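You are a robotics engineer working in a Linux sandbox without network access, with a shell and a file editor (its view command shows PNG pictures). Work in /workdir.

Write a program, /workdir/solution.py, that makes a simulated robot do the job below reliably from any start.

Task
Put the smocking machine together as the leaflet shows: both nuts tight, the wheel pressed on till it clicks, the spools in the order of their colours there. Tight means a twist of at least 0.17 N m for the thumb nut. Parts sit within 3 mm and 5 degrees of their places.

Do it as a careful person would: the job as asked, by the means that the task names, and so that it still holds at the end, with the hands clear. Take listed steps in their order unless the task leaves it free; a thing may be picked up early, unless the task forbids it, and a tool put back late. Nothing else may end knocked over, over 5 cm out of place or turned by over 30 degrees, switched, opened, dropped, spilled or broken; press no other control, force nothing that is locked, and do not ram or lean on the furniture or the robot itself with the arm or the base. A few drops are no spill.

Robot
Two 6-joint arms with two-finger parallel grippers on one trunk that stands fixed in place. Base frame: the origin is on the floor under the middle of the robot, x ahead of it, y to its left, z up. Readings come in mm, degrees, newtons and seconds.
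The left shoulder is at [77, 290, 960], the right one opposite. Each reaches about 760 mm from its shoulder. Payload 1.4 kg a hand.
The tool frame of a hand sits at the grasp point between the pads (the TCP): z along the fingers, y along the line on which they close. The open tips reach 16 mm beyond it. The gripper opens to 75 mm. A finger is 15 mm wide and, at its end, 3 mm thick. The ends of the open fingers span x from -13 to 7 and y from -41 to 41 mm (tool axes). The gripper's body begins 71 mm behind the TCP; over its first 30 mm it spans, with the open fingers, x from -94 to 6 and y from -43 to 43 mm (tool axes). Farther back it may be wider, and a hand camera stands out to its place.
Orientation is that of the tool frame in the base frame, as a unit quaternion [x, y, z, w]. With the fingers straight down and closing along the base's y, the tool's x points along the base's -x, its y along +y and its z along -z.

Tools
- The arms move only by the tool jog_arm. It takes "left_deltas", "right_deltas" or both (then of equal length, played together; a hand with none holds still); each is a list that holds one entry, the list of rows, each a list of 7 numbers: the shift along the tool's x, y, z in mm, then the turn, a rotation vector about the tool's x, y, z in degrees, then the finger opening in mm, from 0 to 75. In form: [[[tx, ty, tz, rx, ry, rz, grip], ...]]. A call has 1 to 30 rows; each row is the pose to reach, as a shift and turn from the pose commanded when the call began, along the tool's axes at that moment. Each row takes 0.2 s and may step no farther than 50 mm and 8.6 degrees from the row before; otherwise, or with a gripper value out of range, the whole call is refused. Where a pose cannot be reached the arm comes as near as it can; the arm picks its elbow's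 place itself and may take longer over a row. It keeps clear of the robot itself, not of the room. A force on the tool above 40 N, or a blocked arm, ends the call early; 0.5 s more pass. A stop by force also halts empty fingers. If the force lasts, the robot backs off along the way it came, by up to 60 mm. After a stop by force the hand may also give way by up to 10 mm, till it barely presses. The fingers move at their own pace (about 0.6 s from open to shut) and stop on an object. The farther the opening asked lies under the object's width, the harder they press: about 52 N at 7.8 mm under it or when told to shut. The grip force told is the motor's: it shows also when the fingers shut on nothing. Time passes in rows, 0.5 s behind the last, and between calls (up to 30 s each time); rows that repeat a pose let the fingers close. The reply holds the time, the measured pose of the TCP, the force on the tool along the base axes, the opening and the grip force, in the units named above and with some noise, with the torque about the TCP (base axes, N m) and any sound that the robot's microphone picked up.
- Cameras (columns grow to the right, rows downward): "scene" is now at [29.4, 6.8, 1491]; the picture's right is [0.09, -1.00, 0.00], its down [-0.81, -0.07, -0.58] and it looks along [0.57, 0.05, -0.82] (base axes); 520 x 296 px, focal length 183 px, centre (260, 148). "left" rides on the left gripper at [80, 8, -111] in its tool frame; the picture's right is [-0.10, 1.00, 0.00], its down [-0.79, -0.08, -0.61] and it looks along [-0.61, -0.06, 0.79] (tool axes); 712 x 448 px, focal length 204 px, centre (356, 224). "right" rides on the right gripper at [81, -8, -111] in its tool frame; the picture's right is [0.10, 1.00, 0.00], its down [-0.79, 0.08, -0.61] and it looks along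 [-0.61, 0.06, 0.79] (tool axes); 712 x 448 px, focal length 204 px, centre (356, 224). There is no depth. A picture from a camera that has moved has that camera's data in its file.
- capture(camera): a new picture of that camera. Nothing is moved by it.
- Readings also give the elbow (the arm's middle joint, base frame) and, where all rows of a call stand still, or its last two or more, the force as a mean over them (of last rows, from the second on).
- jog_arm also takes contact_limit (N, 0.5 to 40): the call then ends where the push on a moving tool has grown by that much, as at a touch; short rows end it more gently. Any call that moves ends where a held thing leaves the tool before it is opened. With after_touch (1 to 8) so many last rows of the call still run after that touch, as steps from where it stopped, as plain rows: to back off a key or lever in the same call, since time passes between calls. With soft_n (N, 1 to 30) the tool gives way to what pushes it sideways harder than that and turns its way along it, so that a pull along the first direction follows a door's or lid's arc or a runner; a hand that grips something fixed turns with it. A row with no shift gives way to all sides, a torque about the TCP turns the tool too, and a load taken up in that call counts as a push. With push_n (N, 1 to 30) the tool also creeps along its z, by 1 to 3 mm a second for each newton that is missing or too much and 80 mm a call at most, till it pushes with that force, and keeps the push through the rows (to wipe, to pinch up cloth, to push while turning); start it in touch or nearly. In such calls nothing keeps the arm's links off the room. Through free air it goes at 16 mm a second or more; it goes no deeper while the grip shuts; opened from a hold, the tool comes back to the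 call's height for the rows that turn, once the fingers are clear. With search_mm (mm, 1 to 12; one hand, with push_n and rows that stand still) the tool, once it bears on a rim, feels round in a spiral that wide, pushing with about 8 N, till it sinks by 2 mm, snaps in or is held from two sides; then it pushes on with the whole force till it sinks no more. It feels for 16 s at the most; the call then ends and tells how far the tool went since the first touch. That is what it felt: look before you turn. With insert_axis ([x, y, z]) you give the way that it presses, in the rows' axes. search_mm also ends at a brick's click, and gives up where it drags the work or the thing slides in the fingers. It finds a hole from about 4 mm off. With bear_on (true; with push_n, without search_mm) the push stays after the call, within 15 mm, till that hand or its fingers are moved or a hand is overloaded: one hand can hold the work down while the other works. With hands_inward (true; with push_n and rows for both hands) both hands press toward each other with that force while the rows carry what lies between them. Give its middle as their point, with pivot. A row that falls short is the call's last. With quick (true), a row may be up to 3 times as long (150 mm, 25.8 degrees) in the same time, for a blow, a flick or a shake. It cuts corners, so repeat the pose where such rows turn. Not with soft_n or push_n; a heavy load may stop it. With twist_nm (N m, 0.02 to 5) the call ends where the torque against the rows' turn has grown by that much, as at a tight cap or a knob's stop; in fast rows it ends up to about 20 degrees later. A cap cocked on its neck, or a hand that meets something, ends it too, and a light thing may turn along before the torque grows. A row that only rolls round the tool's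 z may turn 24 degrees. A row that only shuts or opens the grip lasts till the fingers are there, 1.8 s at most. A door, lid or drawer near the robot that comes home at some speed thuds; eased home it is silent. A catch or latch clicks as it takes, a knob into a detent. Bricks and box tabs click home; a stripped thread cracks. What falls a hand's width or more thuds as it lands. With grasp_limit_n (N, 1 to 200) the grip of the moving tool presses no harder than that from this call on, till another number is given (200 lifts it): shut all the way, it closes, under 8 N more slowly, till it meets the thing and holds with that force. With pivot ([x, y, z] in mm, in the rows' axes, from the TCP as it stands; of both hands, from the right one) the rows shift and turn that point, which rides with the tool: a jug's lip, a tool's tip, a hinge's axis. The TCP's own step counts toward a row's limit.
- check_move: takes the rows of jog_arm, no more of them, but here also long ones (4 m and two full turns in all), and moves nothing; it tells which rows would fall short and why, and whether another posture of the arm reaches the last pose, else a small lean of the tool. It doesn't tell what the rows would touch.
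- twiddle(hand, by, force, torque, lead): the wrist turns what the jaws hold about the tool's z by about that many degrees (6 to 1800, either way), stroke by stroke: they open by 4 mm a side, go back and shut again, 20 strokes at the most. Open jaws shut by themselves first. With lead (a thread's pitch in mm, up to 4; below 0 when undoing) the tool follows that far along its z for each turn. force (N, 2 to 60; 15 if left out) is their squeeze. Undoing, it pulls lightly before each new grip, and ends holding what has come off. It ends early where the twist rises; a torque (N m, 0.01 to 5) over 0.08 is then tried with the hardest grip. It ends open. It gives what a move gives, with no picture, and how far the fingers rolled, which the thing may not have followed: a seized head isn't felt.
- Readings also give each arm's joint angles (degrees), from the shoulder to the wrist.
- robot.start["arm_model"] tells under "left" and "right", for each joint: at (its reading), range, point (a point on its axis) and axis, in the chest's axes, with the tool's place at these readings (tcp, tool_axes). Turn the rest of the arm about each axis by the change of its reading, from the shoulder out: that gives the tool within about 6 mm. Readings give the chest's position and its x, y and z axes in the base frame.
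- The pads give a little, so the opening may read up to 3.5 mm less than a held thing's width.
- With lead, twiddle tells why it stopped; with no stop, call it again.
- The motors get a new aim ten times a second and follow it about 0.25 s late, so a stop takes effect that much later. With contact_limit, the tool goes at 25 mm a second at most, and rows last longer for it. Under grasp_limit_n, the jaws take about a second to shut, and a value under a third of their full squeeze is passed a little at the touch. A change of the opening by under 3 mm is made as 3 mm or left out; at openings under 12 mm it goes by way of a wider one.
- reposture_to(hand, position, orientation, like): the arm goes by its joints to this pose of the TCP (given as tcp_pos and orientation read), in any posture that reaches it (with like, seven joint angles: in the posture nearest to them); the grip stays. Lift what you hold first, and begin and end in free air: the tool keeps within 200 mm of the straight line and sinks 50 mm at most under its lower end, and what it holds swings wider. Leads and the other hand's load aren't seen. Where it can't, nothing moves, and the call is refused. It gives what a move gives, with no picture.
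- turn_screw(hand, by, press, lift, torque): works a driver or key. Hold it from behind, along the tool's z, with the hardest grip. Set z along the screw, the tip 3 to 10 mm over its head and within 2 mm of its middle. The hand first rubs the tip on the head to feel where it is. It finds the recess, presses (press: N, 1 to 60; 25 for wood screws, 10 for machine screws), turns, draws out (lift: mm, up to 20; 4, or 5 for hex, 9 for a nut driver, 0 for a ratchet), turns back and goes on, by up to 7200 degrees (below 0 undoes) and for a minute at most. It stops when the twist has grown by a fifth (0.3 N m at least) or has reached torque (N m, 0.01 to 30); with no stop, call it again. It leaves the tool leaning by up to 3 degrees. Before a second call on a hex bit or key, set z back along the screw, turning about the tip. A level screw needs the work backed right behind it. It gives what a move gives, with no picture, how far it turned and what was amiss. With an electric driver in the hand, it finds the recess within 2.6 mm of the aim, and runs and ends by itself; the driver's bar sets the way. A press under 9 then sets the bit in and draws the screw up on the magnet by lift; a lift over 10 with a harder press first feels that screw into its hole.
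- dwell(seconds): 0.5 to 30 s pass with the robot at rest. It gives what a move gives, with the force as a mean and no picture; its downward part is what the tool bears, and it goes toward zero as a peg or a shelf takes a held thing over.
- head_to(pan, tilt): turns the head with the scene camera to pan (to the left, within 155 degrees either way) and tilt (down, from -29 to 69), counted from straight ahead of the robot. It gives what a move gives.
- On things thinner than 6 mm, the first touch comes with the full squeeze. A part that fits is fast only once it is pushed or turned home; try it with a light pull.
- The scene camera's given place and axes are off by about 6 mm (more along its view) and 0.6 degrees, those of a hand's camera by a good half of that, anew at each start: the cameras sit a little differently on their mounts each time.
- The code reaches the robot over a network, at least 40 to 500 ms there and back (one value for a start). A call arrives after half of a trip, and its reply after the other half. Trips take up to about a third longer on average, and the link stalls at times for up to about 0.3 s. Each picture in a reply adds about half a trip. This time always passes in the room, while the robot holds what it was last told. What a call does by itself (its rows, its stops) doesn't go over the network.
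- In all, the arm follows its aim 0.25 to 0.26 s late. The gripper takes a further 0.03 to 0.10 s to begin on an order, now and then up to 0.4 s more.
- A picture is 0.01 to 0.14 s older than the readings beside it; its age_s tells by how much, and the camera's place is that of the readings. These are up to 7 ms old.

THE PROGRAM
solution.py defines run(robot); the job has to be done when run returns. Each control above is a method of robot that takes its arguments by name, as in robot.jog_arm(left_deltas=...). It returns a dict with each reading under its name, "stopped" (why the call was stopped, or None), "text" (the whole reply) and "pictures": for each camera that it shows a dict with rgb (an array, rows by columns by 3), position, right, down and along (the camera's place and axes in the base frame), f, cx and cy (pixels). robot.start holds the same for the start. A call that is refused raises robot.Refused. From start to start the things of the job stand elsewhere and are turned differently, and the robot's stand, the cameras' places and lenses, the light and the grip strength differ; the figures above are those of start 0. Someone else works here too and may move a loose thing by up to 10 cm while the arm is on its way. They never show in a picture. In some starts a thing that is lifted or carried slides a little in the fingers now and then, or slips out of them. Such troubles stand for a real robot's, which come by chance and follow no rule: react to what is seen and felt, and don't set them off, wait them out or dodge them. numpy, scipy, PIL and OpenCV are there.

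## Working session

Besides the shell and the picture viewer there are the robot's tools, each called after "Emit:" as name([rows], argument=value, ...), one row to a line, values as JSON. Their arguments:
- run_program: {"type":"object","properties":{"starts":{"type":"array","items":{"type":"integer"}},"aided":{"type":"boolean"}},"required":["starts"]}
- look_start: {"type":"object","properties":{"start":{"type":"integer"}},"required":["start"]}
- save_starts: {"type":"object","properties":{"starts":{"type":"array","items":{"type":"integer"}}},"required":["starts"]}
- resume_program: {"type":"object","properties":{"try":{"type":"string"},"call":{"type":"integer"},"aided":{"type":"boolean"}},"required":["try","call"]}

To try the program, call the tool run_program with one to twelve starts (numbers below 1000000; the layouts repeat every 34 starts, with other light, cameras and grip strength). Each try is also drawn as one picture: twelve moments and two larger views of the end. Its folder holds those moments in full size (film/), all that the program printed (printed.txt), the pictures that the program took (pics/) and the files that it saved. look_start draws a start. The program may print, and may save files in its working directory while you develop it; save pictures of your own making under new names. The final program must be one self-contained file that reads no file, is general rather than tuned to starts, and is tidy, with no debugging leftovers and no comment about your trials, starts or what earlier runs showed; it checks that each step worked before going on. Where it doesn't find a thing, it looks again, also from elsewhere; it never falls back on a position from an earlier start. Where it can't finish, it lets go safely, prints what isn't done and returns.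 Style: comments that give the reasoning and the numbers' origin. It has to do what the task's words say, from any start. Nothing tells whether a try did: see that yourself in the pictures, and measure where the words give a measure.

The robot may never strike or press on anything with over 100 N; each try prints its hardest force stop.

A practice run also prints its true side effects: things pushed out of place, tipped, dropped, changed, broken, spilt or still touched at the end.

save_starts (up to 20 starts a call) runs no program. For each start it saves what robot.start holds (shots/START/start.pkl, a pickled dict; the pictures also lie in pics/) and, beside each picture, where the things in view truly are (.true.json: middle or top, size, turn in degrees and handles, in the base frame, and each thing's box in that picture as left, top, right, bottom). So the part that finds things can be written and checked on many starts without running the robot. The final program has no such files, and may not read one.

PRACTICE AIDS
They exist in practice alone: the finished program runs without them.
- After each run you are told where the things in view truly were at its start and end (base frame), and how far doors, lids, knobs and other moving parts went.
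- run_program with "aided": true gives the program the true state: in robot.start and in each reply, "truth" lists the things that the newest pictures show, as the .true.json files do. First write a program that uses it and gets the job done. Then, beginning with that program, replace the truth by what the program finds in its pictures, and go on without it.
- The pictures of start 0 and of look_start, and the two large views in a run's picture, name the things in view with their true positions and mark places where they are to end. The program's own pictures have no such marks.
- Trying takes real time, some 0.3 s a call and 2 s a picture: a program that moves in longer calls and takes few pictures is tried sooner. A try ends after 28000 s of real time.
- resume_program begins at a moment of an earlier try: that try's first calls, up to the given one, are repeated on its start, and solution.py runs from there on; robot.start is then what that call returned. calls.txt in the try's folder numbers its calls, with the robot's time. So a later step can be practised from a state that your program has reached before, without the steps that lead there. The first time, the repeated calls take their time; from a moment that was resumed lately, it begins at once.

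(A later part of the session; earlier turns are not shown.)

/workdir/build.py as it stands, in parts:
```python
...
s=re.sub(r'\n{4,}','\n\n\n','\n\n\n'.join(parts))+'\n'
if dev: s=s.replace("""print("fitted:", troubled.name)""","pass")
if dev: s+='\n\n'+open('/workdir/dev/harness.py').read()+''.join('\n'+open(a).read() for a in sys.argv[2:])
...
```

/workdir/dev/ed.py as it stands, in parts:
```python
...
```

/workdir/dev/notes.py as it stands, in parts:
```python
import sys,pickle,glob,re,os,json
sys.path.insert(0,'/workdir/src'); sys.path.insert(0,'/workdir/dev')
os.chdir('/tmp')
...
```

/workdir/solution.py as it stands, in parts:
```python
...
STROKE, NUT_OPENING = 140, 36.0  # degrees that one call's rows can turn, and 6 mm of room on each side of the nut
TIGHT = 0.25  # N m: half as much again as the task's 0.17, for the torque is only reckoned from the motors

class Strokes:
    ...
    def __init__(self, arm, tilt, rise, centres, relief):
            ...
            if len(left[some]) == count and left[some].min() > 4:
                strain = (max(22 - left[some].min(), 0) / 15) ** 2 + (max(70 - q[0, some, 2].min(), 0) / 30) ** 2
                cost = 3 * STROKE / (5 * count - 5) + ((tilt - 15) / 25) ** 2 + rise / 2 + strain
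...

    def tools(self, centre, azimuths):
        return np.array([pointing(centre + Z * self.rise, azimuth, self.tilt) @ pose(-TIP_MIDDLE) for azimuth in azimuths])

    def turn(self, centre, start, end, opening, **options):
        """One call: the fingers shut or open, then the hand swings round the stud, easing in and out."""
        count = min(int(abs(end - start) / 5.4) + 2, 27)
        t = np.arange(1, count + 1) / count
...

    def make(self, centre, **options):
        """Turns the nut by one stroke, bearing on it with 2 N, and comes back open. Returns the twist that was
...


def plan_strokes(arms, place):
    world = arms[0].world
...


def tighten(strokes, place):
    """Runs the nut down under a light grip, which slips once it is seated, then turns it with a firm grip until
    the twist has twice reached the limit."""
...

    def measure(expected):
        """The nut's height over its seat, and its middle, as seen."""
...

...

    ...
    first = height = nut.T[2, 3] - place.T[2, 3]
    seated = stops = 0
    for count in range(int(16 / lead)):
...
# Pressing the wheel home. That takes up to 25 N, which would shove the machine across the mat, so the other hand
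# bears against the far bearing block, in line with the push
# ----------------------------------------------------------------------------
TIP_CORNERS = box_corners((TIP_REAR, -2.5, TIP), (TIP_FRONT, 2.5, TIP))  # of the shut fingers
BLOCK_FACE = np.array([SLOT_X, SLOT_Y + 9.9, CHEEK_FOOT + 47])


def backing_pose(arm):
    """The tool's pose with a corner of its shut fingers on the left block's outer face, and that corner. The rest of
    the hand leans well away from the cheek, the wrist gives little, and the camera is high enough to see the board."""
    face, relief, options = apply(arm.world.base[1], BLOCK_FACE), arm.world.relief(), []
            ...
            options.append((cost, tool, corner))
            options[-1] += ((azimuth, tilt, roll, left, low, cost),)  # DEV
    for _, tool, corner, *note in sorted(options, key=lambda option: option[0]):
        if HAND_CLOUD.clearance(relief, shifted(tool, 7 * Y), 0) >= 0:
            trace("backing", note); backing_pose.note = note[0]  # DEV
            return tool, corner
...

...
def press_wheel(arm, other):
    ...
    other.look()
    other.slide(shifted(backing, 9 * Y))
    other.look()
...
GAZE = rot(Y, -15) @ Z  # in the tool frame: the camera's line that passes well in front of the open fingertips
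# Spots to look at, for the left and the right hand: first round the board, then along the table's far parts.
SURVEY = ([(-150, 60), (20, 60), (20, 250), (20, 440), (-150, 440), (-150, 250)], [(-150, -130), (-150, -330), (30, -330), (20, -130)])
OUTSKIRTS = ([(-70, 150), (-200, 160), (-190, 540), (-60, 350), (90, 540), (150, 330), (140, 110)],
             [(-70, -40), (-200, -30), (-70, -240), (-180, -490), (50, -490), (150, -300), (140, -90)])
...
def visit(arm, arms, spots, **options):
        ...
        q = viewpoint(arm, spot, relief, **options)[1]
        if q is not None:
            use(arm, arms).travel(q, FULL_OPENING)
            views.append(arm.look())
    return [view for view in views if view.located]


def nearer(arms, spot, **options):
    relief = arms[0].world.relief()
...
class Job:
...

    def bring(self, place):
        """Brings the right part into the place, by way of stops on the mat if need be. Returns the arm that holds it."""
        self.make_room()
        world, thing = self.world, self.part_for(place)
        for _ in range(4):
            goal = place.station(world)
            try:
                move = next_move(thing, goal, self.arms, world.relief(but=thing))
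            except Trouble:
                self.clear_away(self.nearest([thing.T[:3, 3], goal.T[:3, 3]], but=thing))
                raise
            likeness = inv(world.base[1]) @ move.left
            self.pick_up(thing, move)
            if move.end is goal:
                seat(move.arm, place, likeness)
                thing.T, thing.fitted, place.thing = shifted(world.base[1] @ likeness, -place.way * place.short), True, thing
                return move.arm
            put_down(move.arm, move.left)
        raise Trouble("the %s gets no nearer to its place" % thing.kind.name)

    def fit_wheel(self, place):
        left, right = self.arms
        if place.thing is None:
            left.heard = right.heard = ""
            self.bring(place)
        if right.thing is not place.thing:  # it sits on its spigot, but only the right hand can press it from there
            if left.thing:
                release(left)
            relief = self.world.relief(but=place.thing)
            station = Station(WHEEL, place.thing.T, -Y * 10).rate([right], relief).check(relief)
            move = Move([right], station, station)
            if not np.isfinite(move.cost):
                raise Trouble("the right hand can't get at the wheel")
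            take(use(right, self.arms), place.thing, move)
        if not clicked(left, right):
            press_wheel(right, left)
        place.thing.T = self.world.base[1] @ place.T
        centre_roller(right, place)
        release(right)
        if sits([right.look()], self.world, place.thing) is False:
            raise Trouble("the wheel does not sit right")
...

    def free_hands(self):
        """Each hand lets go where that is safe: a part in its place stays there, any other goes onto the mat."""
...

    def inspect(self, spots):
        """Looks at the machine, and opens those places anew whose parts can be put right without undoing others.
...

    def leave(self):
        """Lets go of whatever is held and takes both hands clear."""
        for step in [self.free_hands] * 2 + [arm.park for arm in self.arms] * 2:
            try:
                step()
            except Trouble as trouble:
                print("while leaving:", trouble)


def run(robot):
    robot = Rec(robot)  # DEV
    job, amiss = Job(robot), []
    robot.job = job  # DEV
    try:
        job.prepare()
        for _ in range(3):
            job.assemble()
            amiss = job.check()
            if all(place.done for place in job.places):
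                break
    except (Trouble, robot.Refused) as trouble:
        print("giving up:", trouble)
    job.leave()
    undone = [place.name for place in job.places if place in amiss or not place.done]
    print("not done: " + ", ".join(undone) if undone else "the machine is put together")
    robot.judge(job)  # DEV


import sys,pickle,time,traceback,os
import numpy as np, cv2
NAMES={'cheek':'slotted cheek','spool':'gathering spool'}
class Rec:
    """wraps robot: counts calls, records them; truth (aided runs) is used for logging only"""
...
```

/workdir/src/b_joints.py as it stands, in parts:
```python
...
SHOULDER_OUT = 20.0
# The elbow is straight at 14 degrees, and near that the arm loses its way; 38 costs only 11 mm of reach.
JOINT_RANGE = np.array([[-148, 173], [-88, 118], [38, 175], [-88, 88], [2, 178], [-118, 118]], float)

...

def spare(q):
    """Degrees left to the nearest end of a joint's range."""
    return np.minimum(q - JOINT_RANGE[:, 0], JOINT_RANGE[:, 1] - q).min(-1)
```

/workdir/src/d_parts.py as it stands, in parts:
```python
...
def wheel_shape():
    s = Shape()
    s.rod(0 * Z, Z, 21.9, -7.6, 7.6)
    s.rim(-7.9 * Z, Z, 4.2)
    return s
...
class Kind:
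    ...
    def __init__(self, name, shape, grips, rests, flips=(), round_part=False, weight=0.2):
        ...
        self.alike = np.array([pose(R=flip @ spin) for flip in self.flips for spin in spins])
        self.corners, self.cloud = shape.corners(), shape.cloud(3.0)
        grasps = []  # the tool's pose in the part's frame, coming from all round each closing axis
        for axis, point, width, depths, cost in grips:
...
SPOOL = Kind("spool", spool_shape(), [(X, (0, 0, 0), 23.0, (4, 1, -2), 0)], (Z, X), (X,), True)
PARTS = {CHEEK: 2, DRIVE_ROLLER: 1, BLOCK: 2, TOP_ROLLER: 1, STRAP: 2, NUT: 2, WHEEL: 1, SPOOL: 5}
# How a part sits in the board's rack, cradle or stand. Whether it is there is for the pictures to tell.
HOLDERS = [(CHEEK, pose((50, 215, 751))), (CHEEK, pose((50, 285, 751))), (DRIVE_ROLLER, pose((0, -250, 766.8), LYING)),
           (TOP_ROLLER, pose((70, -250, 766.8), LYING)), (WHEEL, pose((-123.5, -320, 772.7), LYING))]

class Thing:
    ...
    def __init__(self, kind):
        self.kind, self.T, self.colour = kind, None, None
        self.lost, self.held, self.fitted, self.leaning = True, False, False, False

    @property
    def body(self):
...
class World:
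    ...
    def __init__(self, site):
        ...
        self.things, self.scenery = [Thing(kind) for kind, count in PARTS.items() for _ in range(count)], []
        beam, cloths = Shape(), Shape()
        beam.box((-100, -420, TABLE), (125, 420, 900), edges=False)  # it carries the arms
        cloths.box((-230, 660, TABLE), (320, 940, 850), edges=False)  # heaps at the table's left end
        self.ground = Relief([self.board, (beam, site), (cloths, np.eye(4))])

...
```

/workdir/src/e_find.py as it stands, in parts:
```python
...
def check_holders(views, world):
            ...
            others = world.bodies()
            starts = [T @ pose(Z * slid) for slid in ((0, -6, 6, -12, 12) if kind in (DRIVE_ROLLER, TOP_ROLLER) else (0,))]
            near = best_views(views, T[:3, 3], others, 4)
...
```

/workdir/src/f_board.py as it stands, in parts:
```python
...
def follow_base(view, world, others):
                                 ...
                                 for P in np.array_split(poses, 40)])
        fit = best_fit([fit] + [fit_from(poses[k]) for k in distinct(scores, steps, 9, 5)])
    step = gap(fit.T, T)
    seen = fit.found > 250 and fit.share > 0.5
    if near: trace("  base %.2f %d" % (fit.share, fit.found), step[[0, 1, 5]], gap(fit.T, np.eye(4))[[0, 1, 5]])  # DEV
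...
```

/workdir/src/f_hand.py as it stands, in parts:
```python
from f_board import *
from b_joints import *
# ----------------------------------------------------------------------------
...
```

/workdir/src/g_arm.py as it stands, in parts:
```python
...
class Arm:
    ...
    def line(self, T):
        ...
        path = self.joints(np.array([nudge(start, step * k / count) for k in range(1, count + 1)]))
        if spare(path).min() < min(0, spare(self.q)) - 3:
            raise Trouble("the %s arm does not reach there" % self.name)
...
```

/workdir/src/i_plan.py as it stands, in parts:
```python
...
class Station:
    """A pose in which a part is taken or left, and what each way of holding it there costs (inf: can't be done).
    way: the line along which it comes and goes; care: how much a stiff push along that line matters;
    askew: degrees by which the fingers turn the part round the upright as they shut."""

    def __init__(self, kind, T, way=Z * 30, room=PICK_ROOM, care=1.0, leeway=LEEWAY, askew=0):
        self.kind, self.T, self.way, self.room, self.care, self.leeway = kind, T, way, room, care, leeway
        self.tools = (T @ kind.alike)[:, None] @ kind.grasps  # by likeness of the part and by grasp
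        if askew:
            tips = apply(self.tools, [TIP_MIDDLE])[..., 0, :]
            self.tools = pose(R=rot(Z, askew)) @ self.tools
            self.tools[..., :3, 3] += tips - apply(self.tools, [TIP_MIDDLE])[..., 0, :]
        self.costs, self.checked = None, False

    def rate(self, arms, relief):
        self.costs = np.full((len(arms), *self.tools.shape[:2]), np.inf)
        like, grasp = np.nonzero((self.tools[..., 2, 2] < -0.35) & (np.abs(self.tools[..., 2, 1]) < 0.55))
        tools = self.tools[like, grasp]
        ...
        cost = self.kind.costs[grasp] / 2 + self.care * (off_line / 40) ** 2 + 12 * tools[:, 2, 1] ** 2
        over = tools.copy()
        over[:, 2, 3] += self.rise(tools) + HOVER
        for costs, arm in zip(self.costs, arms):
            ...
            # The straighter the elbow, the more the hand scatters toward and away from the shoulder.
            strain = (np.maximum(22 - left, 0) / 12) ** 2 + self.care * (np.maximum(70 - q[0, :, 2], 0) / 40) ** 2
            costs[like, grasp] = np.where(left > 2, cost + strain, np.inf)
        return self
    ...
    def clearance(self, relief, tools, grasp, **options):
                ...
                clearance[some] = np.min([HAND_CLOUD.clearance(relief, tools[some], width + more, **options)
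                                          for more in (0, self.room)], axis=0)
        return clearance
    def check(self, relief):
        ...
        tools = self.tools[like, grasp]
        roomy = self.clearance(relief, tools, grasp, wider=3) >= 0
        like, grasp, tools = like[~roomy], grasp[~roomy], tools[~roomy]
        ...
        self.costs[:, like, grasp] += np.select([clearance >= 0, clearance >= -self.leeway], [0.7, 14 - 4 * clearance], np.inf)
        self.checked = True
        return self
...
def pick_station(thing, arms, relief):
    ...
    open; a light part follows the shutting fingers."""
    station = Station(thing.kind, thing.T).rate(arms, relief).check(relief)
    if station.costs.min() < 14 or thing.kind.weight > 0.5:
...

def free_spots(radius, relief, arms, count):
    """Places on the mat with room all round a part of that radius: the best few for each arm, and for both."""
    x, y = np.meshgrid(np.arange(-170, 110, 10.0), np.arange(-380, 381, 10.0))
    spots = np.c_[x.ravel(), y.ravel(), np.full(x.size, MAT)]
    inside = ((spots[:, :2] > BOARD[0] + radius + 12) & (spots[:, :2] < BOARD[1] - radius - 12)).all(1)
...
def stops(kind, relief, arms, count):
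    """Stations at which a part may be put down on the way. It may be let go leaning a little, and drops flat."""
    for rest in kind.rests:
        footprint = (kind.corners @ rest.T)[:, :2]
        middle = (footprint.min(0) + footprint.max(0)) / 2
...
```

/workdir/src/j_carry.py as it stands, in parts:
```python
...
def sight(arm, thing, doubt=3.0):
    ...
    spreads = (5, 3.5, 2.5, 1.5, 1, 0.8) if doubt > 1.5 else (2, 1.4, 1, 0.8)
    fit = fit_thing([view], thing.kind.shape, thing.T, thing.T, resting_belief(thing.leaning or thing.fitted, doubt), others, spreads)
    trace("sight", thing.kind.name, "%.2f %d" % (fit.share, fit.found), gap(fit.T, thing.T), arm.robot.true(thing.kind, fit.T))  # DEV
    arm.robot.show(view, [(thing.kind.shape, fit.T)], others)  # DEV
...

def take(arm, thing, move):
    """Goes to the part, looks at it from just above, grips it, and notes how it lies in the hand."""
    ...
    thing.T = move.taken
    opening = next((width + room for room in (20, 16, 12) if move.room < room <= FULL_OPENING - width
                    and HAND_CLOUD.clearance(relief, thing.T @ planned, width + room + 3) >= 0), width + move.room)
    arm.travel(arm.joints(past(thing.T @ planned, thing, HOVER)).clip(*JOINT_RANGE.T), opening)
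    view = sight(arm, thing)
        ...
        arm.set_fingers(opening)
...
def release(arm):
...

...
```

```bash
cd /workdir/dev && cat > /tmp/e1.py <<'E'
import sys; sys.path.insert(0,'/workdir/dev')
from ed import *
# --- joints
sub('b_joints','[38, 175], [-88, 88], [2, 178], [-118, 118]]','[38, 175], [-85, 85], [5, 175], [-116, 116]]')
sub('b_joints','''# The elbow is straight at 14 degrees, and near that the arm loses its way; 38 costs only 11 mm of reach.
''','''# The ranges that are planned with, a few degrees inside the true ones. The elbow is straight at 14 degrees, and near
# that the arm loses its way; 38 costs only 11 mm of reach. Short moves that follow the plan may go on by the OVERRUN.
''')
sub('b_joints',''', [-116, 116]], float)
''',''', [-116, 116]], float)
OVERRUN = np.array([3, 3, 14, 5, 5, 4])
''')
sub('b_joints','''def spare(q):
    """Degrees left to the nearest end of a joint's range."""
    return np.minimum(q - JOINT_RANGE[:, 0], JOINT_RANGE[:, 1] - q).min(-1)''','''def spare(q, overrun=0):
    """Degrees left to the nearest end of a joint's range."""
    return (np.minimum(q - JOINT_RANGE[:, 0], JOINT_RANGE[:, 1] - q) + overrun).min(-1)


def cramp(left):
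    """The cost of a posture with that many degrees to spare: slight at first, steep where corrections run out of room."""
    return (np.maximum(22 - left, 0) / 12) ** 2 + (np.maximum(10 - left, 0) / 2) ** 2''')
sub('g_arm','if spare(path).min() < min(0, spare(self.q)) - 3:','if spare(path, OVERRUN).min() < min(0, spare(self.q, OVERRUN) - 2):')
# --- parts
sub('d_parts','''21.9, -7.6, 7.6)
    s.rim(-7.9 * Z''','''21.9, -7.1, 7.1)
    s.rim(-7.4 * Z''')
sub('d_parts','-320, 772.7)','-320, 773.1)')
sub('d_parts','''        self.corners, self.cloud = shape.corners(), shape.cloud(3.0)
''','''        self.corners, self.cloud = np.vstack([shape.corners() @ spin for spin in spins[:3]]), shape.cloud(3.0)
''')
sub('d_parts','''PARTS = {''','''ROLLERS = (DRIVE_ROLLER, TOP_ROLLER)
PARTS = {''')
sub('e_find','if kind in (DRIVE_ROLLER, TOP_ROLLER) else','if kind in ROLLERS else')
sub('d_parts','''        self.lost, self.held, self.fitted, self.leaning = True, False, False, False
''','''        self.lost, self.held, self.fitted, self.leaning = True, False, False, False
        self.missed = []  # the tool's poses at which the fingers did not get hold of it
''')
cut('d_parts','        beam, cloths = Shape(), Shape()','        cloths.box','''        robot, cloths = Shape(), Shape()
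        # The beam that carries the arms, and their shoulders, each with the 34 mm that the robot keeps clear round them.
        robot.box((-100, -420, TABLE), (159, 420, 934), edges=False)
        for side in (1, -1):
            robot.rod((60, 300 * side, 0), Z, 67, TABLE, 1030)
''')
sub('d_parts','(beam, site)','(robot, site)')
# --- base
sub('f_board','''        fit = best_fit([fit] + [fit_from(poses[k]) for k in distinct(scores, steps, 9, 5)])
''','''        other = max((fit_from(poses[k]) for k in distinct(scores, steps, 9, 5)), key=lambda f: f.found)
        if other.share > max(fit.share + 0.12, 0.45) and other.found > fit.found:  # the row of pins also fits one pin farther on
            fit = other
''')
sub('f_board','seen = fit.found > 250 and fit.share > 0.5','seen = fit.found > 250 and fit.share > 0.36')
# --- plan
cut('i_plan','    way: the line along which it comes and goes;','    def rate(','''    way: the line along which it comes and goes; care: how much a stiff push along that line matters;
    askew: degrees by which the fingers turn the part round the upright as they shut; sides: the arms that may serve it;
    shunned: poses of the tool that have failed there."""

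    def __init__(self, kind, T, way=Z * 30, room=PICK_ROOM, care=1.0, leeway=LEEWAY, askew=0, sides=(1, -1), shunned=()):
        self.kind, self.T, self.way, self.room, self.care, self.leeway = kind, T, way, room, care, leeway
        self.sides, self.shunned = sides, shunned
        self.tools = (T @ kind.alike)[:, None] @ kind.grasps  # by likeness of the part and by grasp
        if askew:
            tips = apply(self.tools, [TIP_MIDDLE])[..., 0, :]
            self.tools = pose(R=rot(Z, askew)) @ self.tools
            self.tools[..., :3, 3] += tips - apply(self.tools, [TIP_MIDDLE])[..., 0, :]
        self.costs, self.checked = None, False

''')
sub('i_plan','''        over = tools.copy()
''','''        for T in self.shunned:  # alike: the fingers close along the same line, within 20 degrees and 20 mm
            cost += 10 * (np.abs(tools[:, :3, 1] @ T[:3, 1]) > 0.94) * (np.linalg.norm(tools[:, :3, 3] - T[:3, 3], axis=1) < 20)
        over = tools.copy()
''')
sub('i_plan','''            strain = (np.maximum(22 - left, 0) / 12) ** 2 + self.care''','''            strain = cramp(left) + self.care''')
sub('i_plan','np.where(left > 2, cost + strain, np.inf)','np.where((left > 2) & (arm.side in self.sides), cost + strain, np.inf)')
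sub('i_plan','for more in (0, self.room)], axis=0)','for more in np.linspace(0, self.room, int(self.room // 9) + 2)], axis=0)')
cut('i_plan','        roomy = self.clearance(relief, tools, grasp, wider=3) >= 0','        self.checked = True','''        for wider, cost in ((3, 0.7), (1, 1.8)):
            narrow = self.clearance(relief, tools, grasp, wider=wider) < 0
            like, grasp, tools = like[narrow], grasp[narrow], tools[narrow]
            self.costs[:, like, grasp] += cost
        clearance = self.clearance(relief, tools, grasp)
        self.costs[:, like, grasp] += np.select([clearance >= 0, clearance >= -self.leeway], [0, 13 - 4 * clearance], np.inf)
''')
cut('i_plan','    station = Station(thing.kind, thing.T).rate(arms, relief).check(relief)','\n\n\ndef free_spots','''    def station(**options):
        return Station(thing.kind, thing.T, shunned=thing.missed, **options).rate(arms, relief).check(relief)

    square = station()
    if square.costs.min() < 14 or thing.kind.weight > 0.5:
        return square
    others = [station(room=2 * PICK_ROOM, askew=angle) for angle in (-28, 28)]
    return min([square] + others, key=lambda s: s.costs.min() + 10 * (s is not square))''')
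sub('i_plan','''    for rest in kind.rests:
        footprint''','''    if kind in ROLLERS:  # on the mat it would roll away
        yield Station(kind, dict(HOLDERS)[kind]).rate(arms, relief)
        return
    for rest in kind.rests:
        footprint''')
# --- carry
cut('j_carry','    fit = fit_thing([view], thing.kind.shape, thing.T, thing.T, resting_belief(thing.leaning or thing.fitted','    trace("sight"','''    starts = [thing.T]
    if thing.kind is NUT and not thing.fitted:  # only its collar tells which way up it is, and glare may have hidden that
        starts.append(thing.T @ pose(Z * 4.9 * (1 - thing.T[2, 2] ** 2), rot(X, 180)))
    fits = [fit_thing([view], thing.kind.shape, T, T, resting_belief(thing.leaning or thing.fitted, doubt), others, spreads) for T in starts]
    fit = fits[-1] if doubt > 1.5 and fits[-1].share > fits[0].share + 0.06 else fits[0]
    if len(fits) > 1: trace("  flip", "%.2f %.2f" % (fits[0].share, fits[1].share))  # DEV
''')
sub('j_carry','''def take(arm, thing, move):''','''def free_opening(relief, tool, width, least, most):
    """The widest opening, `least` to `most` mm over that width, to which the fingers sweep with room to spare."""
    room = least
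    while room + 4 <= min(most, FULL_OPENING - width) and all(HAND_CLOUD.clearance(relief, tool, width + room + more) >= 0 for more in (3, 7)):
        room += 4
    return min(width + room, FULL_OPENING)


def take(arm, thing, move):''')
cut('j_carry','    opening = next((width + room for room in (20, 16, 12)','    arm.travel(arm.joints(past(','''    opening = free_opening(relief, thing.T @ planned, width, move.room, 20)
''')
sub('j_carry','if norm(thing.T[:3, 3] - move.taken[:3, 3]) > 5 or check_loose','if norm(gap(thing.T, move.taken) / [5, 5, 5, 30, 30, 30]) > 1 or check_loose')
sub('j_carry','''        arm.set_fingers(opening)
        thing.lost = not thing.fitted
''','''        arm.set_fingers(opening)
        thing.lost, thing.missed = not thing.fitted, thing.missed + [thing.T @ planned]
''')
cut('j_carry','    thing, tool, relief = arm.thing, arm.tool(), arm.world.relief()','    if not thing.fitted:\n        thing.T = tool','''    thing, tool = arm.thing, arm.tool()
    opening = free_opening(arm.world.relief(), tool, arm.width, RELEASE_ROOM + 1, 16)
''')
sub('j_carry','arm.set_fingers(min(opening, FULL_OPENING))\n    arm.slide(past','arm.set_fingers(opening)\n    arm.slide(past')
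sub('j_carry','"""Sets the held part on the mat at the pose T,','"""Sets the held part down at the pose T,')
sub('j_carry','''    thing.T = thing.kind.resting(T[:3, :3], *thing.T[:2, 3], MAT)
    sight(arm, thing)''','''    thing.T = pose((*thing.T[:2, 3], T[2, 3]), T[:3, :3])
    sight(arm, thing)


def lower(arm):
    """The last resort: lowers the held part onto whatever is under it, and lets go."""
    cloud = apply(arm.tool() @ arm.grasp, arm.thing.kind.cloud)
    arm.slide(shifted(arm.tool(), -Z * max(arm.world.relief().clearance(cloud, 0), 0)), 4.0)
    release(arm)''')
E
python /tmp/e1.py && cat > ../src/k_seat.py <<'E'
from j_carry import *
# ----------------------------------------------------------------------------
# Fitting a part into its place
# ----------------------------------------------------------------------------

SLIDING = (*ROLLERS, WHEEL)  # these have some 3.6 mm of play to each side along their axis
# Where the tries at a rim are aimed, in mm along and across the camera's line of sight: one view tells least of distance.
AIMS = [(0, 0), (0, 0), (0, 0), (1.3, 0), (-1.3, 0), (0, 1.3), (0, -1.3), (2.6, 0), (-2.6, 0)]


class Place:
    """Where a part belongs, in the frame of the machine's base.
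    way: the direction in which it goes in; rims: for each thing that it has to find its way into or onto, how far
    short of its pose it meets that, and how far short it has surely passed it; foot: the point of it that meets the
    first rim, from the pose's origin; stir: the radius in which it feels for the way; short: how far short it stops
    until it is screwed or pressed home; force: the last push in N, each of which is a millimetre or two of the arm's give."""

    def __init__(self, name, kind, T, rims, foot, stir, way=-Z, short=0.0, force=3.0):
        self.name, self.kind, self.T, self.rims, self.foot, self.stir = name, kind, T, rims, T[:3, 3] + foot, stir
        self.way, self.short, self.force, self.entry = way, short, force, rims[0][0]
        self.thing, self.done, self.failures, self.trims = None, False, 0, 0

    def pose(self, world):
        """The part's pose once it is seated."""
        return shifted(world.base[1] @ self.T, -self.way * self.short)

    def station(self, world):
        # The wheel goes on sideways, where no hand has a stiff line; it is pushed by allowing for the wrist's give.
        # That is the right hand's work, for the left one has to back the machine up.
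        care, sides = (1.0, (-1,)) if self.kind is WHEEL else (4.0, (1, -1))
        return Station(self.kind, world.base[1] @ self.T, -self.way * (self.entry + 12), RELEASE_ROOM, care, sides=sides)


def places():
    """The leaflet's steps in their order. The heights follow from the parts' sizes: the drive roller lies on the
    bottom of the cheeks' slots, the blocks on its journals, the top roller on them, the straps on the cheeks.
    The top roller may hang on a block's flange, and a wheel that misses its spigot shoves the roller along, so these
    two have passed only when they are nearly home."""
    axle, top = CHEEK_FOOT + CHEEK_SLOT + JOURNAL, CHEEK_FOOT + CHEEK_HEIGHT

    def pair(kind, x, z, *rest, **more):
        return [Place("%s %s" % (name, kind.name), kind, pose((x, side * SLOT_Y, z)), *rest, **more)
                for name, side in (("right", -1), ("left", 1))]

    return [*pair(CHEEK, SLOT_X, CHEEK_FOOT, [(12, 9.5)], 0 * Z, 3),
            Place(DRIVE_ROLLER.name, DRIVE_ROLLER, pose((SLOT_X, 0, axle), LYING), [(35, 32.5)], 0 * Z, 0),
            *pair(BLOCK, SLOT_X, axle + 13, [(27, 24)], -7 * Z, 3),
            Place(TOP_ROLLER.name, TOP_ROLLER, pose((SLOT_X, 0, axle + 26), LYING), [(9, 2.2)], 0 * Z, 0),
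            *pair(STRAP, SLOT_X, top + 4.3, [(17.5, 14.5), (7.7, 5.8)], (STUD_X, 0, -4.3), 3),
            *pair(NUT, SLOT_X + STUD_X, top + 15.5, [(8.7, 7.7)], -6.7 * Z, 2.5, short=6.6, force=6.0),
            Place(WHEEL.name, WHEEL, pose((SLOT_X, -109.7, axle), LYING), [(10, 3.0)], 7 * Y, 2.5, way=Y, short=2.0),
            *[Place("spool %d from the left" % (k + 1), SPOOL, pose((PIN_X, y, BASE + 15)), [(22, 19.5)], -15 * Z, 2.5)
              for k, y in enumerate(PIN_Y)]]


class Seating:
    """The held part's way into its place. T is that likeness of the place's pose which suits the grasp."""

    def __init__(self, arm, place, T):
        self.arm, self.place, self.T, self.way, self.foot = arm, place, T, place.way, apply(inv(T), place.foot)

    def target(self, short, offset=0 * Z):
        return shifted(self.arm.world.base[1] @ self.T, offset - self.way * short)

    def over(self, short, offset=0 * Z):
        return self.target(short, offset) @ inv(self.arm.grasp)

    def across(self, v):
        return v - self.way * (v @ self.way)

    def miss(self, free=False):
        """How far the part's foot is seen to be short of its place, and how far aside."""
        seen, view = check_hold(self.arm, free)
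        if not view.base_seen:
            raise Trouble("the machine's base is not to be seen")
        miss = apply(seen, self.foot) - apply(self.target(0), self.foot)
        return -miss @ self.way, self.across(miss)

    def pass_rim(self, rim, passed):
        """Each try scatters by a millimetre or two. What the misses have in common is allowed for in the next."""
        arm, place, errors = self.arm, self.place, []
        along = unit(self.across((arm.tool() @ arm.mount)[:3, 3] - place.foot))
        for aim in AIMS:
            offset = aim @ np.array([along, np.cross(self.way, along)]) - sum(errors, 0 * Z) / (len(errors) + 0.6)
            arm.slide(self.over(rim + 3.5, offset), 4.0)
            if rim == place.entry:
                arm.settle(self.over(rim + 3.5, offset), 2.8 if place.stir else 1.5, apply(arm.grasp, self.foot))
            self.miss(free=rim == place.entry)
            push(arm, self.target(passed - 1.5, offset), self.foot, 3.0, place.stir, self.way)
            left, aside = self.miss()
            trace("  rim", rim, offset, "%.1f" % left, arm.force, aside)  # DEV
            if left < passed:
                return left
            errors.append((aside - offset).clip(-5, 5))
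        raise Trouble("the %s does not go in" % place.kind.name)

    def go_home(self, left):
        """Pushes on by 12 mm at a time, so that a jam meets no more than some 25 N. A part that stops for good just
        short of its place may only have slid in the fingers; that is for the look after letting go to tell."""
        place, stalls = self.place, 0
        while stalls < 4:
            if stalls > 1:  # lets a wedged part come free
                self.arm.slide(self.over(left + 3), 4.0)
            push(self.arm, self.target(max(left - 12, place.short)), self.foot, place.force, max(place.stir, 1.5) if stalls else 0, self.way)
            before, left = left, self.miss()[0]
            trace("  seat", "%.1f" % left, self.arm.force)  # DEV
            stalls += left > before - 3
            if left < place.short + (4.5 if stalls > 2 and not place.short else 1.5):
                return
        raise Trouble("the %s jams" % place.kind.name)

    def enter(self):
        arm, place = self.arm, self.place
        arm.travel(arm.joints(self.over(place.entry + 12)).clip(*JOINT_RANGE.T))
        self.miss(free=True)
        if spare(arm.joints(self.over(0))) < -1 or HAND_CLOUD.clearance(arm.world.relief(), self.over(place.short), arm.width) < -2.5:
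            raise Trouble("the %s has slid too far in the fingers" % place.kind.name)
        self.go_home([self.pass_rim(*rim) for rim in place.rims][-1])

    def withdraw(self):
        """Draws the part back out of whatever it has entered."""
        left = (apply(self.target(0), self.foot) - apply(self.arm.tool() @ self.arm.grasp, self.foot)) @ self.way
        if left < self.place.entry + 6:
            self.arm.slide(self.over(self.place.entry + 8), 4.0)


def centre_roller(arm, place):
    """Slides a roller to the middle of its play, held by itself or by its wheel. Its friction takes 2 to 3 N, which
    is more than 5 mm of the arm's give, so the push grows until it follows."""
    force = 0.0
    for _ in range(8):
        T = check_hold(arm, free=False)[0]
        miss = apply(inv(arm.world.base[1]), T[:3, 3])[1] - place.T[1, 3]
        trace("  roller off %.1f %.1f" % (miss, force))  # DEV
        if abs(miss) < 0.9:
            break
        force = force * (force * miss > 0) + np.sign(miss) * np.clip(0.35 * abs(miss), 0.7, 1.4)
        way = -arm.world.base[1][:3, 1] * np.sign(miss)
        push(arm, shifted(T, way * abs(miss)), 0 * Z, abs(force), way=way)
    if force:
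        arm.send(arm.ease())


def near_enough(kind, T, home):
    """The task's 3 mm and 5 degrees, less a little for the error of seeing. The play along an axis is seen to apart."""
    miss = gap(T, home)
    miss[1] /= 4 if kind in SLIDING else 1
    return norm(miss[:3]) < 2.8 and norm(miss[3:]) < 4.5


def fit_fitted(views, world, thing, covered=True):
    """Measures a fitted part. A light one may hang higher than it should, unless later parts cover it."""
    others = world.bodies(but=thing)
    views = best_views(views, apply(thing.T, thing.kind.corners.mean(0)), [], 3)
    shifts = (3.5 * Y, -3.5 * Y) if thing.kind in SLIDING else () if covered or thing.kind.weight > 0.5 else (4 * Z, 8 * Z)
    starts = [thing.T] + [shifted(thing.T, shift) for shift in shifts]
    fits = [fit_thing(views, thing.kind.shape, T, T, belief((1.5, 1.5, 1), 2), others) for T in starts]
    fit = fits[0] if thing.kind not in SLIDING and fits[0].share > max(f.share for f in fits) - 0.08 else max(fits, key=lambda f: f.share)
    trace("sits", thing.kind.name, "%.2f %d" % (fit.share, fit.visible), gap(fit.T, thing.T), np.array([f.share for f in fits]), thing.T[:3, 3])  # DEV
    return fit


def sits(views, world, thing, covered=False):
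    """Whether the views show a fitted part in its place; None if they show too little of it."""
    fit = fit_fitted(views, world, thing, covered)
    return bool(fit.share > 0.45 and near_enough(thing.kind, fit.T, thing.T)) if fit.visible > 50 else None


def tipped(views, world, nut):
    """Where a nut has got to if its cheek is tipped in its slot. All that the cheek carries is measured as one."""
    mine = [t for t in world.things if t.fitted and t.kind in (CHEEK, BLOCK, STRAP, NUT) and t.T[1, 3] * nut.T[1, 3] > 0]
    foot, shape = next(t.T for t in mine if t.kind is CHEEK), Shape()
    for thing in mine:
        shape.add(thing.kind.shape, inv(foot) @ thing.T)
    others = [world.board, world.base] + [t.body for t in world.things if not (t.lost or t in mine)]
    # It tips over a corner of its foot, 25 mm from the middle, or sideways within the slot's play.
    starts = [nudge(foot, np.array([0, 0, 0.44 * abs(ahead), aside, ahead, 0])) for ahead in (0, -4, 4, -8, 8) for aside in (0, -3, 3)]
    views = best_views(views, nut.T[:3, 3], [], 3)
    fit = best_fit([fit_thing(views, shape, T, T, belief((0.5, 0.5, 1), (2, 2, 0.5)), others, (2, 1.4, 1, 0.8)) for T in starts])
    trace("tipped", nut.T[1, 3], "%.2f %d" % (fit.share, fit.visible), gap(fit.T, foot), gap(fit.T @ inv(foot) @ nut.T, nut.T)[:3])  # DEV
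    return fit.T @ inv(foot) @ nut.T if fit.share > 0.45 else nut.T


def find_hanging(views, world, place, thing):
    """Looks for a part in its place, or hanging askew over it; if it is not there, it is lost."""
    others, home = world.bodies(but=thing), place.pose(world)
    tilts = np.array([0 * X, X, -X, Y, -Y]) * 12
    starts = [nudge(home, np.r_[-place.way * short, tilt]) for short in (0, 5, 10, 16, 23) for tilt in tilts]
    fit = best_fit([fit_thing(views, thing.kind.shape, T, T, belief(3, 8), others, (4, 2.5, 1.5, 1, 0.8)) for T in starts])
    trace("hanging", thing.kind.name, "%.2f %d" % (fit.share, fit.visible), gap(fit.T, home))  # DEV
    place.thing, place.done = None, False
    thing.T, thing.fitted, thing.leaning, thing.lost = fit.T, False, True, fit.share < 0.58 or fit.found < 80
E
```

```text
(no output)
```

```bash
cd /workdir/dev && cat > /tmp/e2.py <<'E'
import sys; sys.path.insert(0,'/workdir/dev')
from ed import *
cut('k_seat','    place.thing, place.done = None, False',None,'''    thing.lost = fit.share < 0.58 or fit.found < 80
    # At the axle's height a wheel can only be on its spigot, from which it can't be lifted.
    on_spigot = thing.kind is WHEEL and abs(fit.T[2, 3] - home[2, 3]) < 3
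    thing.fitted = not thing.lost and (on_spigot or near_enough(thing.kind, fit.T, home))
    thing.T, thing.leaning = home if thing.fitted and not on_spigot else fit.T, not thing.fitted
    place.thing, place.done = thing if thing.fitted else None, False
''')
# --- nut
sub('l_nut','''TIGHT = 0.25  # N m: half as much again as the task's 0.17, for the torque is only reckoned from the motors''',
'''TIGHT = 0.23  # N m: a third more than the task's 0.17, for the torque is only reckoned from the motors''')
sub('l_nut','strain = (max(22 - left[some].min(), 0) / 15) ** 2 + (max(70','strain = 0.7 * cramp(left[some].min()) + (max(70')
cut('l_nut','    def tools(self, centre, azimuths):','    def turn(','''    def tools(self, centre, azimuths):
        """The more the fingers are tilted, the farther their tips reach past the stud, or the nut would squirt out."""
        tips = [centre + rot(Z, azimuth) @ (max(self.tilt - 15, 0) / 8, 0, self.rise) for azimuth in azimuths]
        return np.array([pointing(tip, azimuth, self.tilt) @ pose(-TIP_MIDDLE) for tip, azimuth in zip(tips, azimuths)])

''')
cut('l_nut','    def make(self, centre, **options):','def plan_strokes','''    def make(self, centre, angle, **options):
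        """Turns the nut by that angle, bearing on it with 2 N, and comes back open. Returns how sure it is that the
        nut has stood fast: 1 where the twist has reached its limit, 0.5 where the fingers have slipped off, else 0."""
        arm, fast = self.arm, 0
        arm.load = -2.0
        try:
            self.turn(centre, self.start, self.start - angle, 0.0, **options)
        except Trouble as stop:
            trace("  stop", stop, arm.moment)  # DEV
            fast = 1 if "torque" in str(stop) else 0.5 if "left the tool" in str(stop) else 0
            if not fast:
                raise
        finally:
            arm.load = 0.0
        middle = self.start - angle / 2
        width, azimuth = arm.width, middle + wrap(heading(arm.tool()[:3, 1]) - 90 - middle)
        trace("  stroke", options, fast, "%.2f" % arm.moment[2], width, "%.0f" % azimuth, arm.force)  # DEV
        if "twist_nm" in options:
            arm.send(arm.ease())
        self.turn(centre, azimuth, self.start, NUT_OPENING)
        if fast != 0.5 and not 19.5 < width < 26.5:
            raise Trouble("the fingers did not get hold of the nut on its stud")
        return fast


''')
cut('l_nut','    """Runs the nut down under a light grip','    def measure(expected):','''    """Runs the nut down under a light grip, which slips once it is seated. Then turns it with the hardest grip
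    until the twist has twice reached the limit, in short strokes, since pads that slip on it walk off."""
    arm, nut, world, reach = strokes.arm, place.thing, strokes.arm.world, strokes.start - strokes.end

''')
cut('l_nut','    seated = stops = 0',None,'''    angle = run = seated = fast = 0  # degrees of the last stroke, of all, and of the firm ones near the seat
    # Heights are seen to about a millimetre, and two turns more than make up for that.
    while fast < 2 and seated < 720 and run < 16 * 360:
        height, centre = measure(max(height - PITCH * angle / 360, 0))
        arm.settle(start(centre), 1.5)
        if height > 1.0 and PITCH * run / 360 < first + 1:
            angle = reach
            strokes.make(centre, angle, grasp_limit_n=15)
        else:
            angle = min(reach, 40 if fast else 70)
            sign = strokes.make(centre, angle, grasp_limit_n=200, twist_nm=TIGHT)
            fast, seated = fast + sign if sign else 0, seated + angle * (height < 1.8)
        run += angle
    arm.slide(shifted(arm.tool(), Z * 20))
    if height > 1.8:
        raise Trouble("the %s does not come down on its seat" % place.name)
    nut.T = world.base[1] @ place.T
''')
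# --- wheel
cut('m_wheel','# bears against the far bearing block','def backing_pose','''# bears against the drive roller's far end, in line with the push. If it slips off that, it meets the cheek close by
# ----------------------------------------------------------------------------

TIP_CORNERS = box_corners((TIP_REAR, -2.5, TIP), (TIP_FRONT, 2.5, TIP))  # of the shut fingers
ROLLER_END = np.array([SLOT_X, 94.0, CHEEK_FOOT + CHEEK_SLOT + 3])  # low on it, for the fingers ride up under load


''')
sub('m_wheel',"""on the left block's outer face, and that corner. The rest of
    the hand leans""","""on the drive roller's left end, and that corner. The rest of
    the hand leans""")
sub('m_wheel','BLOCK_FACE','ROLLER_END')
sub('m_wheel','''            options[-1] += ((azimuth, tilt, roll, left, low, cost),)  # DEV
    for _, tool, corner, *note in sorted(''','''    for cost, tool, corner in sorted(''')
sub('m_wheel','trace("backing", note); backing_pose.note = note[0]  # DEV','trace("backing", cost, tool[:3, 2], tool[:3, 1]); backing_pose.note = cost, tool[:3, 2].round(2)  # DEV')
cut('m_wheel','    other.slide(shifted(backing, 9 * Y))',None,'''    other.slide(shifted(backing, 10 * Y))
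    other.settle(shifted(backing, 10 * Y), 2.0, corner)
    other.look()
    other.steer(backing, corner)
    # Each arm is bent from where it now stands. The far hand also bears down a little, against riding up.
    pushes = {arm: (arm.q.copy(), Y, arm.grasp[:3, 3]), other: (other.q.copy(), -Y - 0.1 * Z, corner)}
    try:
        for force in range(3, 40, 4):
            aims = {a: a.neutral(q) + a.give(q, way * force, at=at) for a, (q, way, at) in pushes.items()}
            jog({a: list(np.linspace(a.aim, aim, 6)[1:]) + [aim] * 2 for a, aim in aims.items()})
            trace("  press", force, arm.force, other.force, apply(other.tool(), corner) - apply(backing, corner), gap(arm.tool(), arm.tool(pushes[arm][0])), arm.heard.strip())  # DEV
            if clicked(arm, other) or max(norm(arm.force), norm(other.force)) > 35:  # the robot stops at 40 N
                break
    except Trouble:
        if not clicked(arm, other):
            raise
    finally:
        rest = {a: a.neutral(a.q) for a in (arm, other)}
        jog({a: list(np.linspace(a.aim, aim, 8)[1:]) + [aim] for a, aim in rest.items()})
        other.slide(shifted(other.tool(), 20 * Y))
    if not clicked(arm, other):
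        raise Trouble("the wheel has not clicked")
''')
# --- search
sub('n_search','''        if q is not None:
            use(arm, arms).travel(q, FULL_OPENING)
            views.append(arm.look())
''','''        try:
            if q is not None:
                use(arm, arms).travel(q, FULL_OPENING)
                views.append(arm.look())
        except Trouble as trouble:
            print("a view is left out:", trouble)
''')
sub('n_search','''OUTSKIRTS = (''','''MACHINE = ([(-10, 70), (-60, 30)], [(-60, -30), (-10, -90)])
OUTSKIRTS = (''')
sub('n_search',"first round the board, then along the table's far parts.","round the board, on the machine, and along the table's far parts.")
# --- job
cut('o_job','    def bring(self, place):','    def free_hands(self):','''    def bring(self, place):
        """Picks up the right part with a grasp that suits the place, by way of stops on the mat if need be."""
        self.make_room()
        world, thing = self.world, self.part_for(place)
        for _ in range(4):
            goal = place.station(world)
            try:
                move = next_move(thing, goal, self.arms, world.relief(but=thing))
            except Trouble:
                self.clear_away(self.nearest([thing.T[:3, 3], goal.T[:3, 3]], but=thing))
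                raise
            seating = Seating(move.arm, place, inv(world.base[1]) @ move.left)
            self.pick_up(thing, move)
            if move.end is goal:
                return seating
            put_down(move.arm, move.left)
        raise Trouble("the %s gets no nearer to its place" % thing.kind.name)

    def insert(self, place):
        """Brings the part into its place. If it does not go home, it is drawn back and tried once more. Returns the
        arm, which still holds it."""
        seating = self.bring(place)
        arm, thing = seating.arm, seating.arm.thing
        for last in (False, True):
            try:
                seating.enter()
                thing.T, thing.fitted, place.thing = seating.target(place.short), True, thing
                if place.kind is WHEEL:
                    press_wheel(arm, self.arms[0])
                return arm
            except Trouble as trouble:
                trace("AGAIN", place.name, trouble, self.robot.n)  # DEV
                if arm.width < 3 or place.kind is WHEEL and clicked(*self.arms):
                    raise
                thing.fitted, place.thing = False, None
                seating.withdraw()
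                if last:
                    raise
                print("%s: %s" % (place.name, trouble))

    def retake(self, thing, arms):
        """Grips a fitted part where it stands. Returns the arm."""
        relief = self.world.relief(but=thing)
        station = Station(thing.kind, thing.T, Z * 10, shunned=thing.missed).rate(arms, relief).check(relief)
        move = Move(arms, station, station)
        if not np.isfinite(move.cost):
            raise Trouble("no hand can get at the %s in the machine" % thing.kind.name)
        trace("===== retake", thing.kind.name, thing.T[:3, 3], move.arm.name, "%.1f" % move.cost, "call", self.robot.n)  # DEV
        take(use(move.arm, self.arms), thing, move)
        return move.arm

    def fit_wheel(self, place):
        left, right = self.arms
        if place.thing is None:
            left.heard = right.heard = ""
            self.insert(place)
        elif not clicked(left, right):  # it has been left on its spigot
            press_wheel(self.retake(place.thing, [right]), left)
        place.thing.T = self.world.base[1] @ place.T
        if right.thing:
            centre_roller(right, place)
            release(right)

    def fit_part(self, place):
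        arm = self.insert(place)
        if place.kind in ROLLERS:
            centre_roller(arm, place)
        release(arm)
        views = [arm.look()]
        if sits(views, self.world, place.thing) is False:
            views += look_round(self.arms, place.T[:3, 3])
            if sits(views, self.world, place.thing) is False:
                find_hanging(views, self.world, place, place.thing)
        if place.thing is None:
            raise Trouble("the %s does not sit right" % place.name)

    def fill(self, place):
        if place.kind is WHEEL:
            self.fit_wheel(place)
        elif place.thing is None:
            self.fit_part(place)
        if place.kind is NUT:
            strokes = plan_strokes(self.arms, place)
            use(strokes.arm, self.arms)
            tighten(strokes, place)
        place.done = True
        if place.kind in (NUT, WHEEL):
            self.true_up()

    def astray(self, views):
        """The work drags rollers along their axes and tips cheeks in their slots. Yields the place of each part by
        which such a thing can be put right, and that part's pose. Under the top roller, the drive roller is got at
        by its wheel."""
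        done = [place for place in self.places if place.done]
        for place in [place for place in done if place.kind in SLIDING][-2:]:
            if place.kind is not DRIVE_ROLLER or all(other.kind is not TOP_ROLLER for other in done):
                fit = fit_fitted(views, self.world, place.thing)
                if fit.share > 0.45 and abs(fit.T[1, 3] - place.thing.T[1, 3]) > 1.6:
                    yield place, shifted(place.thing.T, Y * (fit.T[1, 3] - place.thing.T[1, 3]))
        for place in done:
            if place.kind is NUT:
                T = tipped(views, self.world, place.thing)
                if norm(T[:3, 3] - place.thing.T[:3, 3]) > 2.3:
                    yield place, T

    def true_up(self):
        """Looks at the machine and puts right what has gone astray, three times at the most for each part.
        Returns the last views."""
        while True:
            views = survey(self.arms, MACHINE)
            place, T = next(((place, T) for place, T in self.astray(views) if place.trims < 3), (None, None))
            if place is None:
                return views
            place.trims, thing = place.trims + 1, place.thing
            trace("TRIM", place.name, gap(T, thing.T), self.robot.n)  # DEV
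            thing.T = T
            try:
                arm = self.retake(thing, self.arms)
                if place.kind is NUT:
                    upright = swing(thing.T[:3, 2], Z) @ thing.T[:3, :3]
                    push(arm, pose(apply(self.world.base[1], place.T[:3, 3]), upright), 0 * Z, 8.0)
                    arm.send(arm.ease())
                else:
                    centre_roller(arm, place)
            except Trouble as trouble:
                print("%s: %s" % (place.name, trouble))
            thing.T = self.world.base[1] @ place.T
            self.free_hands()

''')
cut('o_job','    def inspect(self, spots):','    def leave(self):','''    def inspect(self):
        """Looks at the machine, and opens those places anew whose parts can be put right without undoing others.
        Returns the views, and the places whose parts are seen amiss."""
        views = self.true_up()
        filled, amiss = [place for place in self.places if place.thing], []
        for place in filled:
            covered = place.kind is not filled[-1].kind
            if sits(views, self.world, place.thing, covered) is not False:
                continue
            close = look_round(self.arms, place.thing.T[:3, 3])
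            views += close
            if sits(close, self.world, place.thing, covered) is False:
                amiss.append(place)
                screwed_on = place.kind is NUT and place.thing.T[2, 3] < place.T[2, 3] + 5.5
                if not (covered or screwed_on or place.kind is WHEEL and clicked(*self.arms)):
                    find_hanging(close, self.world, place, place.thing)
        return views, amiss

    def recover(self, place):
        """Takes stock after something went wrong. If a part stays missing, it may have been taken for another, so no
        loose part's place is trusted."""
        world = self.world
        self.free_hands()
        if place.failures % 3 == 0 and any(thing.kind is place.kind for thing in world.lost()):
            for thing in world.loose():
                thing.lost, thing.T = True, None
        views = self.inspect()[0]
        check_loose(views, world)
        if world.lost():
            search(self.arms, views)
        thing = next((t for t in world.lost() if t.kind is place.kind), None)
        if thing and not place.thing:  # it may have slipped from the fingers into its place
            find_hanging(look_round(self.arms, place.T[:3, 3]), world, place, thing)

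    def assemble(self):
        troubled = False
        while not all(place.done for place in self.places):
            place = next(place for place in self.places if not place.done)
            try:
                if self.drawn is None:
                    self.prepare()
                elif troubled:
                    self.recover(place)
                else:
                    self.fill(place)
                    print("fitted:", place.name)
                    trace("DONE", place.name, self.robot.n, self.robot.last["clock"])  # DEV
                troubled = False
            except Trouble as trouble:
                print("%s: %s" % (place.name, trouble))
                trace("TROUBLE", place.name, trouble, self.robot.n, self.robot.last["clock"])  # DEV
                place.failures, troubled = place.failures + 1, True
                if place.failures >= 5 and place.kind in (NUT, WHEEL, SPOOL): place.done = None; self.places = [p for p in self.places if p is not place]; print("SKIP"); continue  # DEV
                if place.failures >= 6: raise  # DEV
                if place.failures >= ATTEMPTS:
                    raise

    def check(self):
        """The last look at the whole machine. Returns what is amiss; places that can be put right are open again."""
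        views, amiss = self.inspect()
        amiss += [place for place, _ in self.astray(views) if place.trims >= 3]
        pins = [place for place in self.places if place.kind is SPOOL]
        colours = [place.thing and thread_colour(views, self.world, place.thing) for place in pins]
        if all(colour is not None for colour in colours):
            for place, colour in zip(pins, colours):
                place.thing.colour = colour
            for place, spool in zip(pins, self.spool_order()):
                if place.thing is not spool:
                    place.thing.fitted, place.thing.leaning = False, True
                    place.thing, place.done = None, False
        return amiss

''')
cut('o_job','    def leave(self):',None,'''    def leave(self):
        """Lets go of whatever is held and takes both hands clear."""
        def last_resort():
            for arm in self.arms:
                if arm.thing:
                    lower(arm)

        for step in [self.free_hands, self.free_hands, last_resort] + [arm.park for arm in self.arms] * 2:
            try:
                step()
            except Trouble as trouble:
                print("while leaving:", trouble)


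def run(robot):
    robot = Rec(robot)  # DEV
    job, amiss = Job(robot), []
    robot.job = job  # DEV
    try:
        for _ in range(3):
            job.assemble()
            amiss = job.check()
            if all(place.done for place in job.places):
                break
    except (Trouble, robot.Refused) as trouble:
        print("giving up:", trouble)
    except Exception: print("CRASH", traceback.format_exc()[-900:])  # DEV
    job.leave()
    undone = [place.name for place in job.places if place in amiss or not place.done]
    print("not done: " + ", ".join(undone) if undone else "the machine is put together")
    robot.judge(job)  # DEV
''')
E
python /tmp/e2.py && cd .. && sed -i 's/print("fitted:", troubled.name)/print("fitted:", place.name)/' build.py && python build.py dev && python -m pyflakes solution.py 2>&1 | head; cat dev/p2.py | head -40; cat dev/p3.py | head -30
```

```text
2775 lines
python3.13: No module named pyflakes
from p1 import *
job,w=setup(21)
for place in job.places:
    th=min([t for t in w.loose() if t.kind is place.kind],key=lambda t:norm(t.T[:3,3]-place.T[:3,3]))
    if place.kind in (BLOCK,STRAP):
        g=place.station(w); relief=w.relief(but=th); k=th.kind
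        likely=(g.tools[...,2,2]<-0.35)&(np.abs(g.tools[...,2,1])<0.55); like,grasp=np.nonzero(likely); tools=g.tools[like,grasp]
        c=g.clearance(relief,tools,grasp); tilt=np.degrees(np.arcsin(tools[:,0,2]))
        sp=[spare(a.joints(np.array([tools,shifted(tools,g.way)]))).min(0) for a in job.arms]
        print(place.name)
        for i in np.argsort(tilt):
            if like[i]==0 and tools[i,0,0]<-0.2 and abs(tools[i,1,1])>0.9 and tilt[i]>5 and k.costs[grasp[i]] in (0,0.5,0.75): print('  t%.0f c%.2f clr %.1f sp %.0f %.0f'%(tilt[i],k.costs[grasp[i]],c[i],sp[0][i],sp[1][i]),end=';')
        print()
    th.T=place.T; th.fitted=True
from p1 import *
for s,kind in ((2,STRAP),(15,NUT)):
    job,w=setup(s,100+s)
    for th in w.things:
        if th.kind is kind:
            relief=w.relief(but=th); g=Station(kind,th.T)
            likely=(g.tools[...,2,2]<-0.35)&(np.abs(g.tools[...,2,1])<0.55); like,grasp=np.nonzero(likely); tools=g.tools[like,grasp]
            c=g.clearance(relief,tools,grasp); sp=np.max([spare(a.joints(np.array([tools,shifted(tools,g.way)]))).min(0) for a in job.arms],0)
            print(s,th.T[:3,3],rotvec(th.T),'clear',(c>=0).sum(),'reach',(sp>2).sum(),'best clr reachable %.1f'%c[sp>2].max(), [(t.kind.name,(t.T[:3,3]-th.T[:3,3]).round()) for t in w.things if t is not th and norm(t.T[:3,3]-th.T[:3,3])<70])
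```

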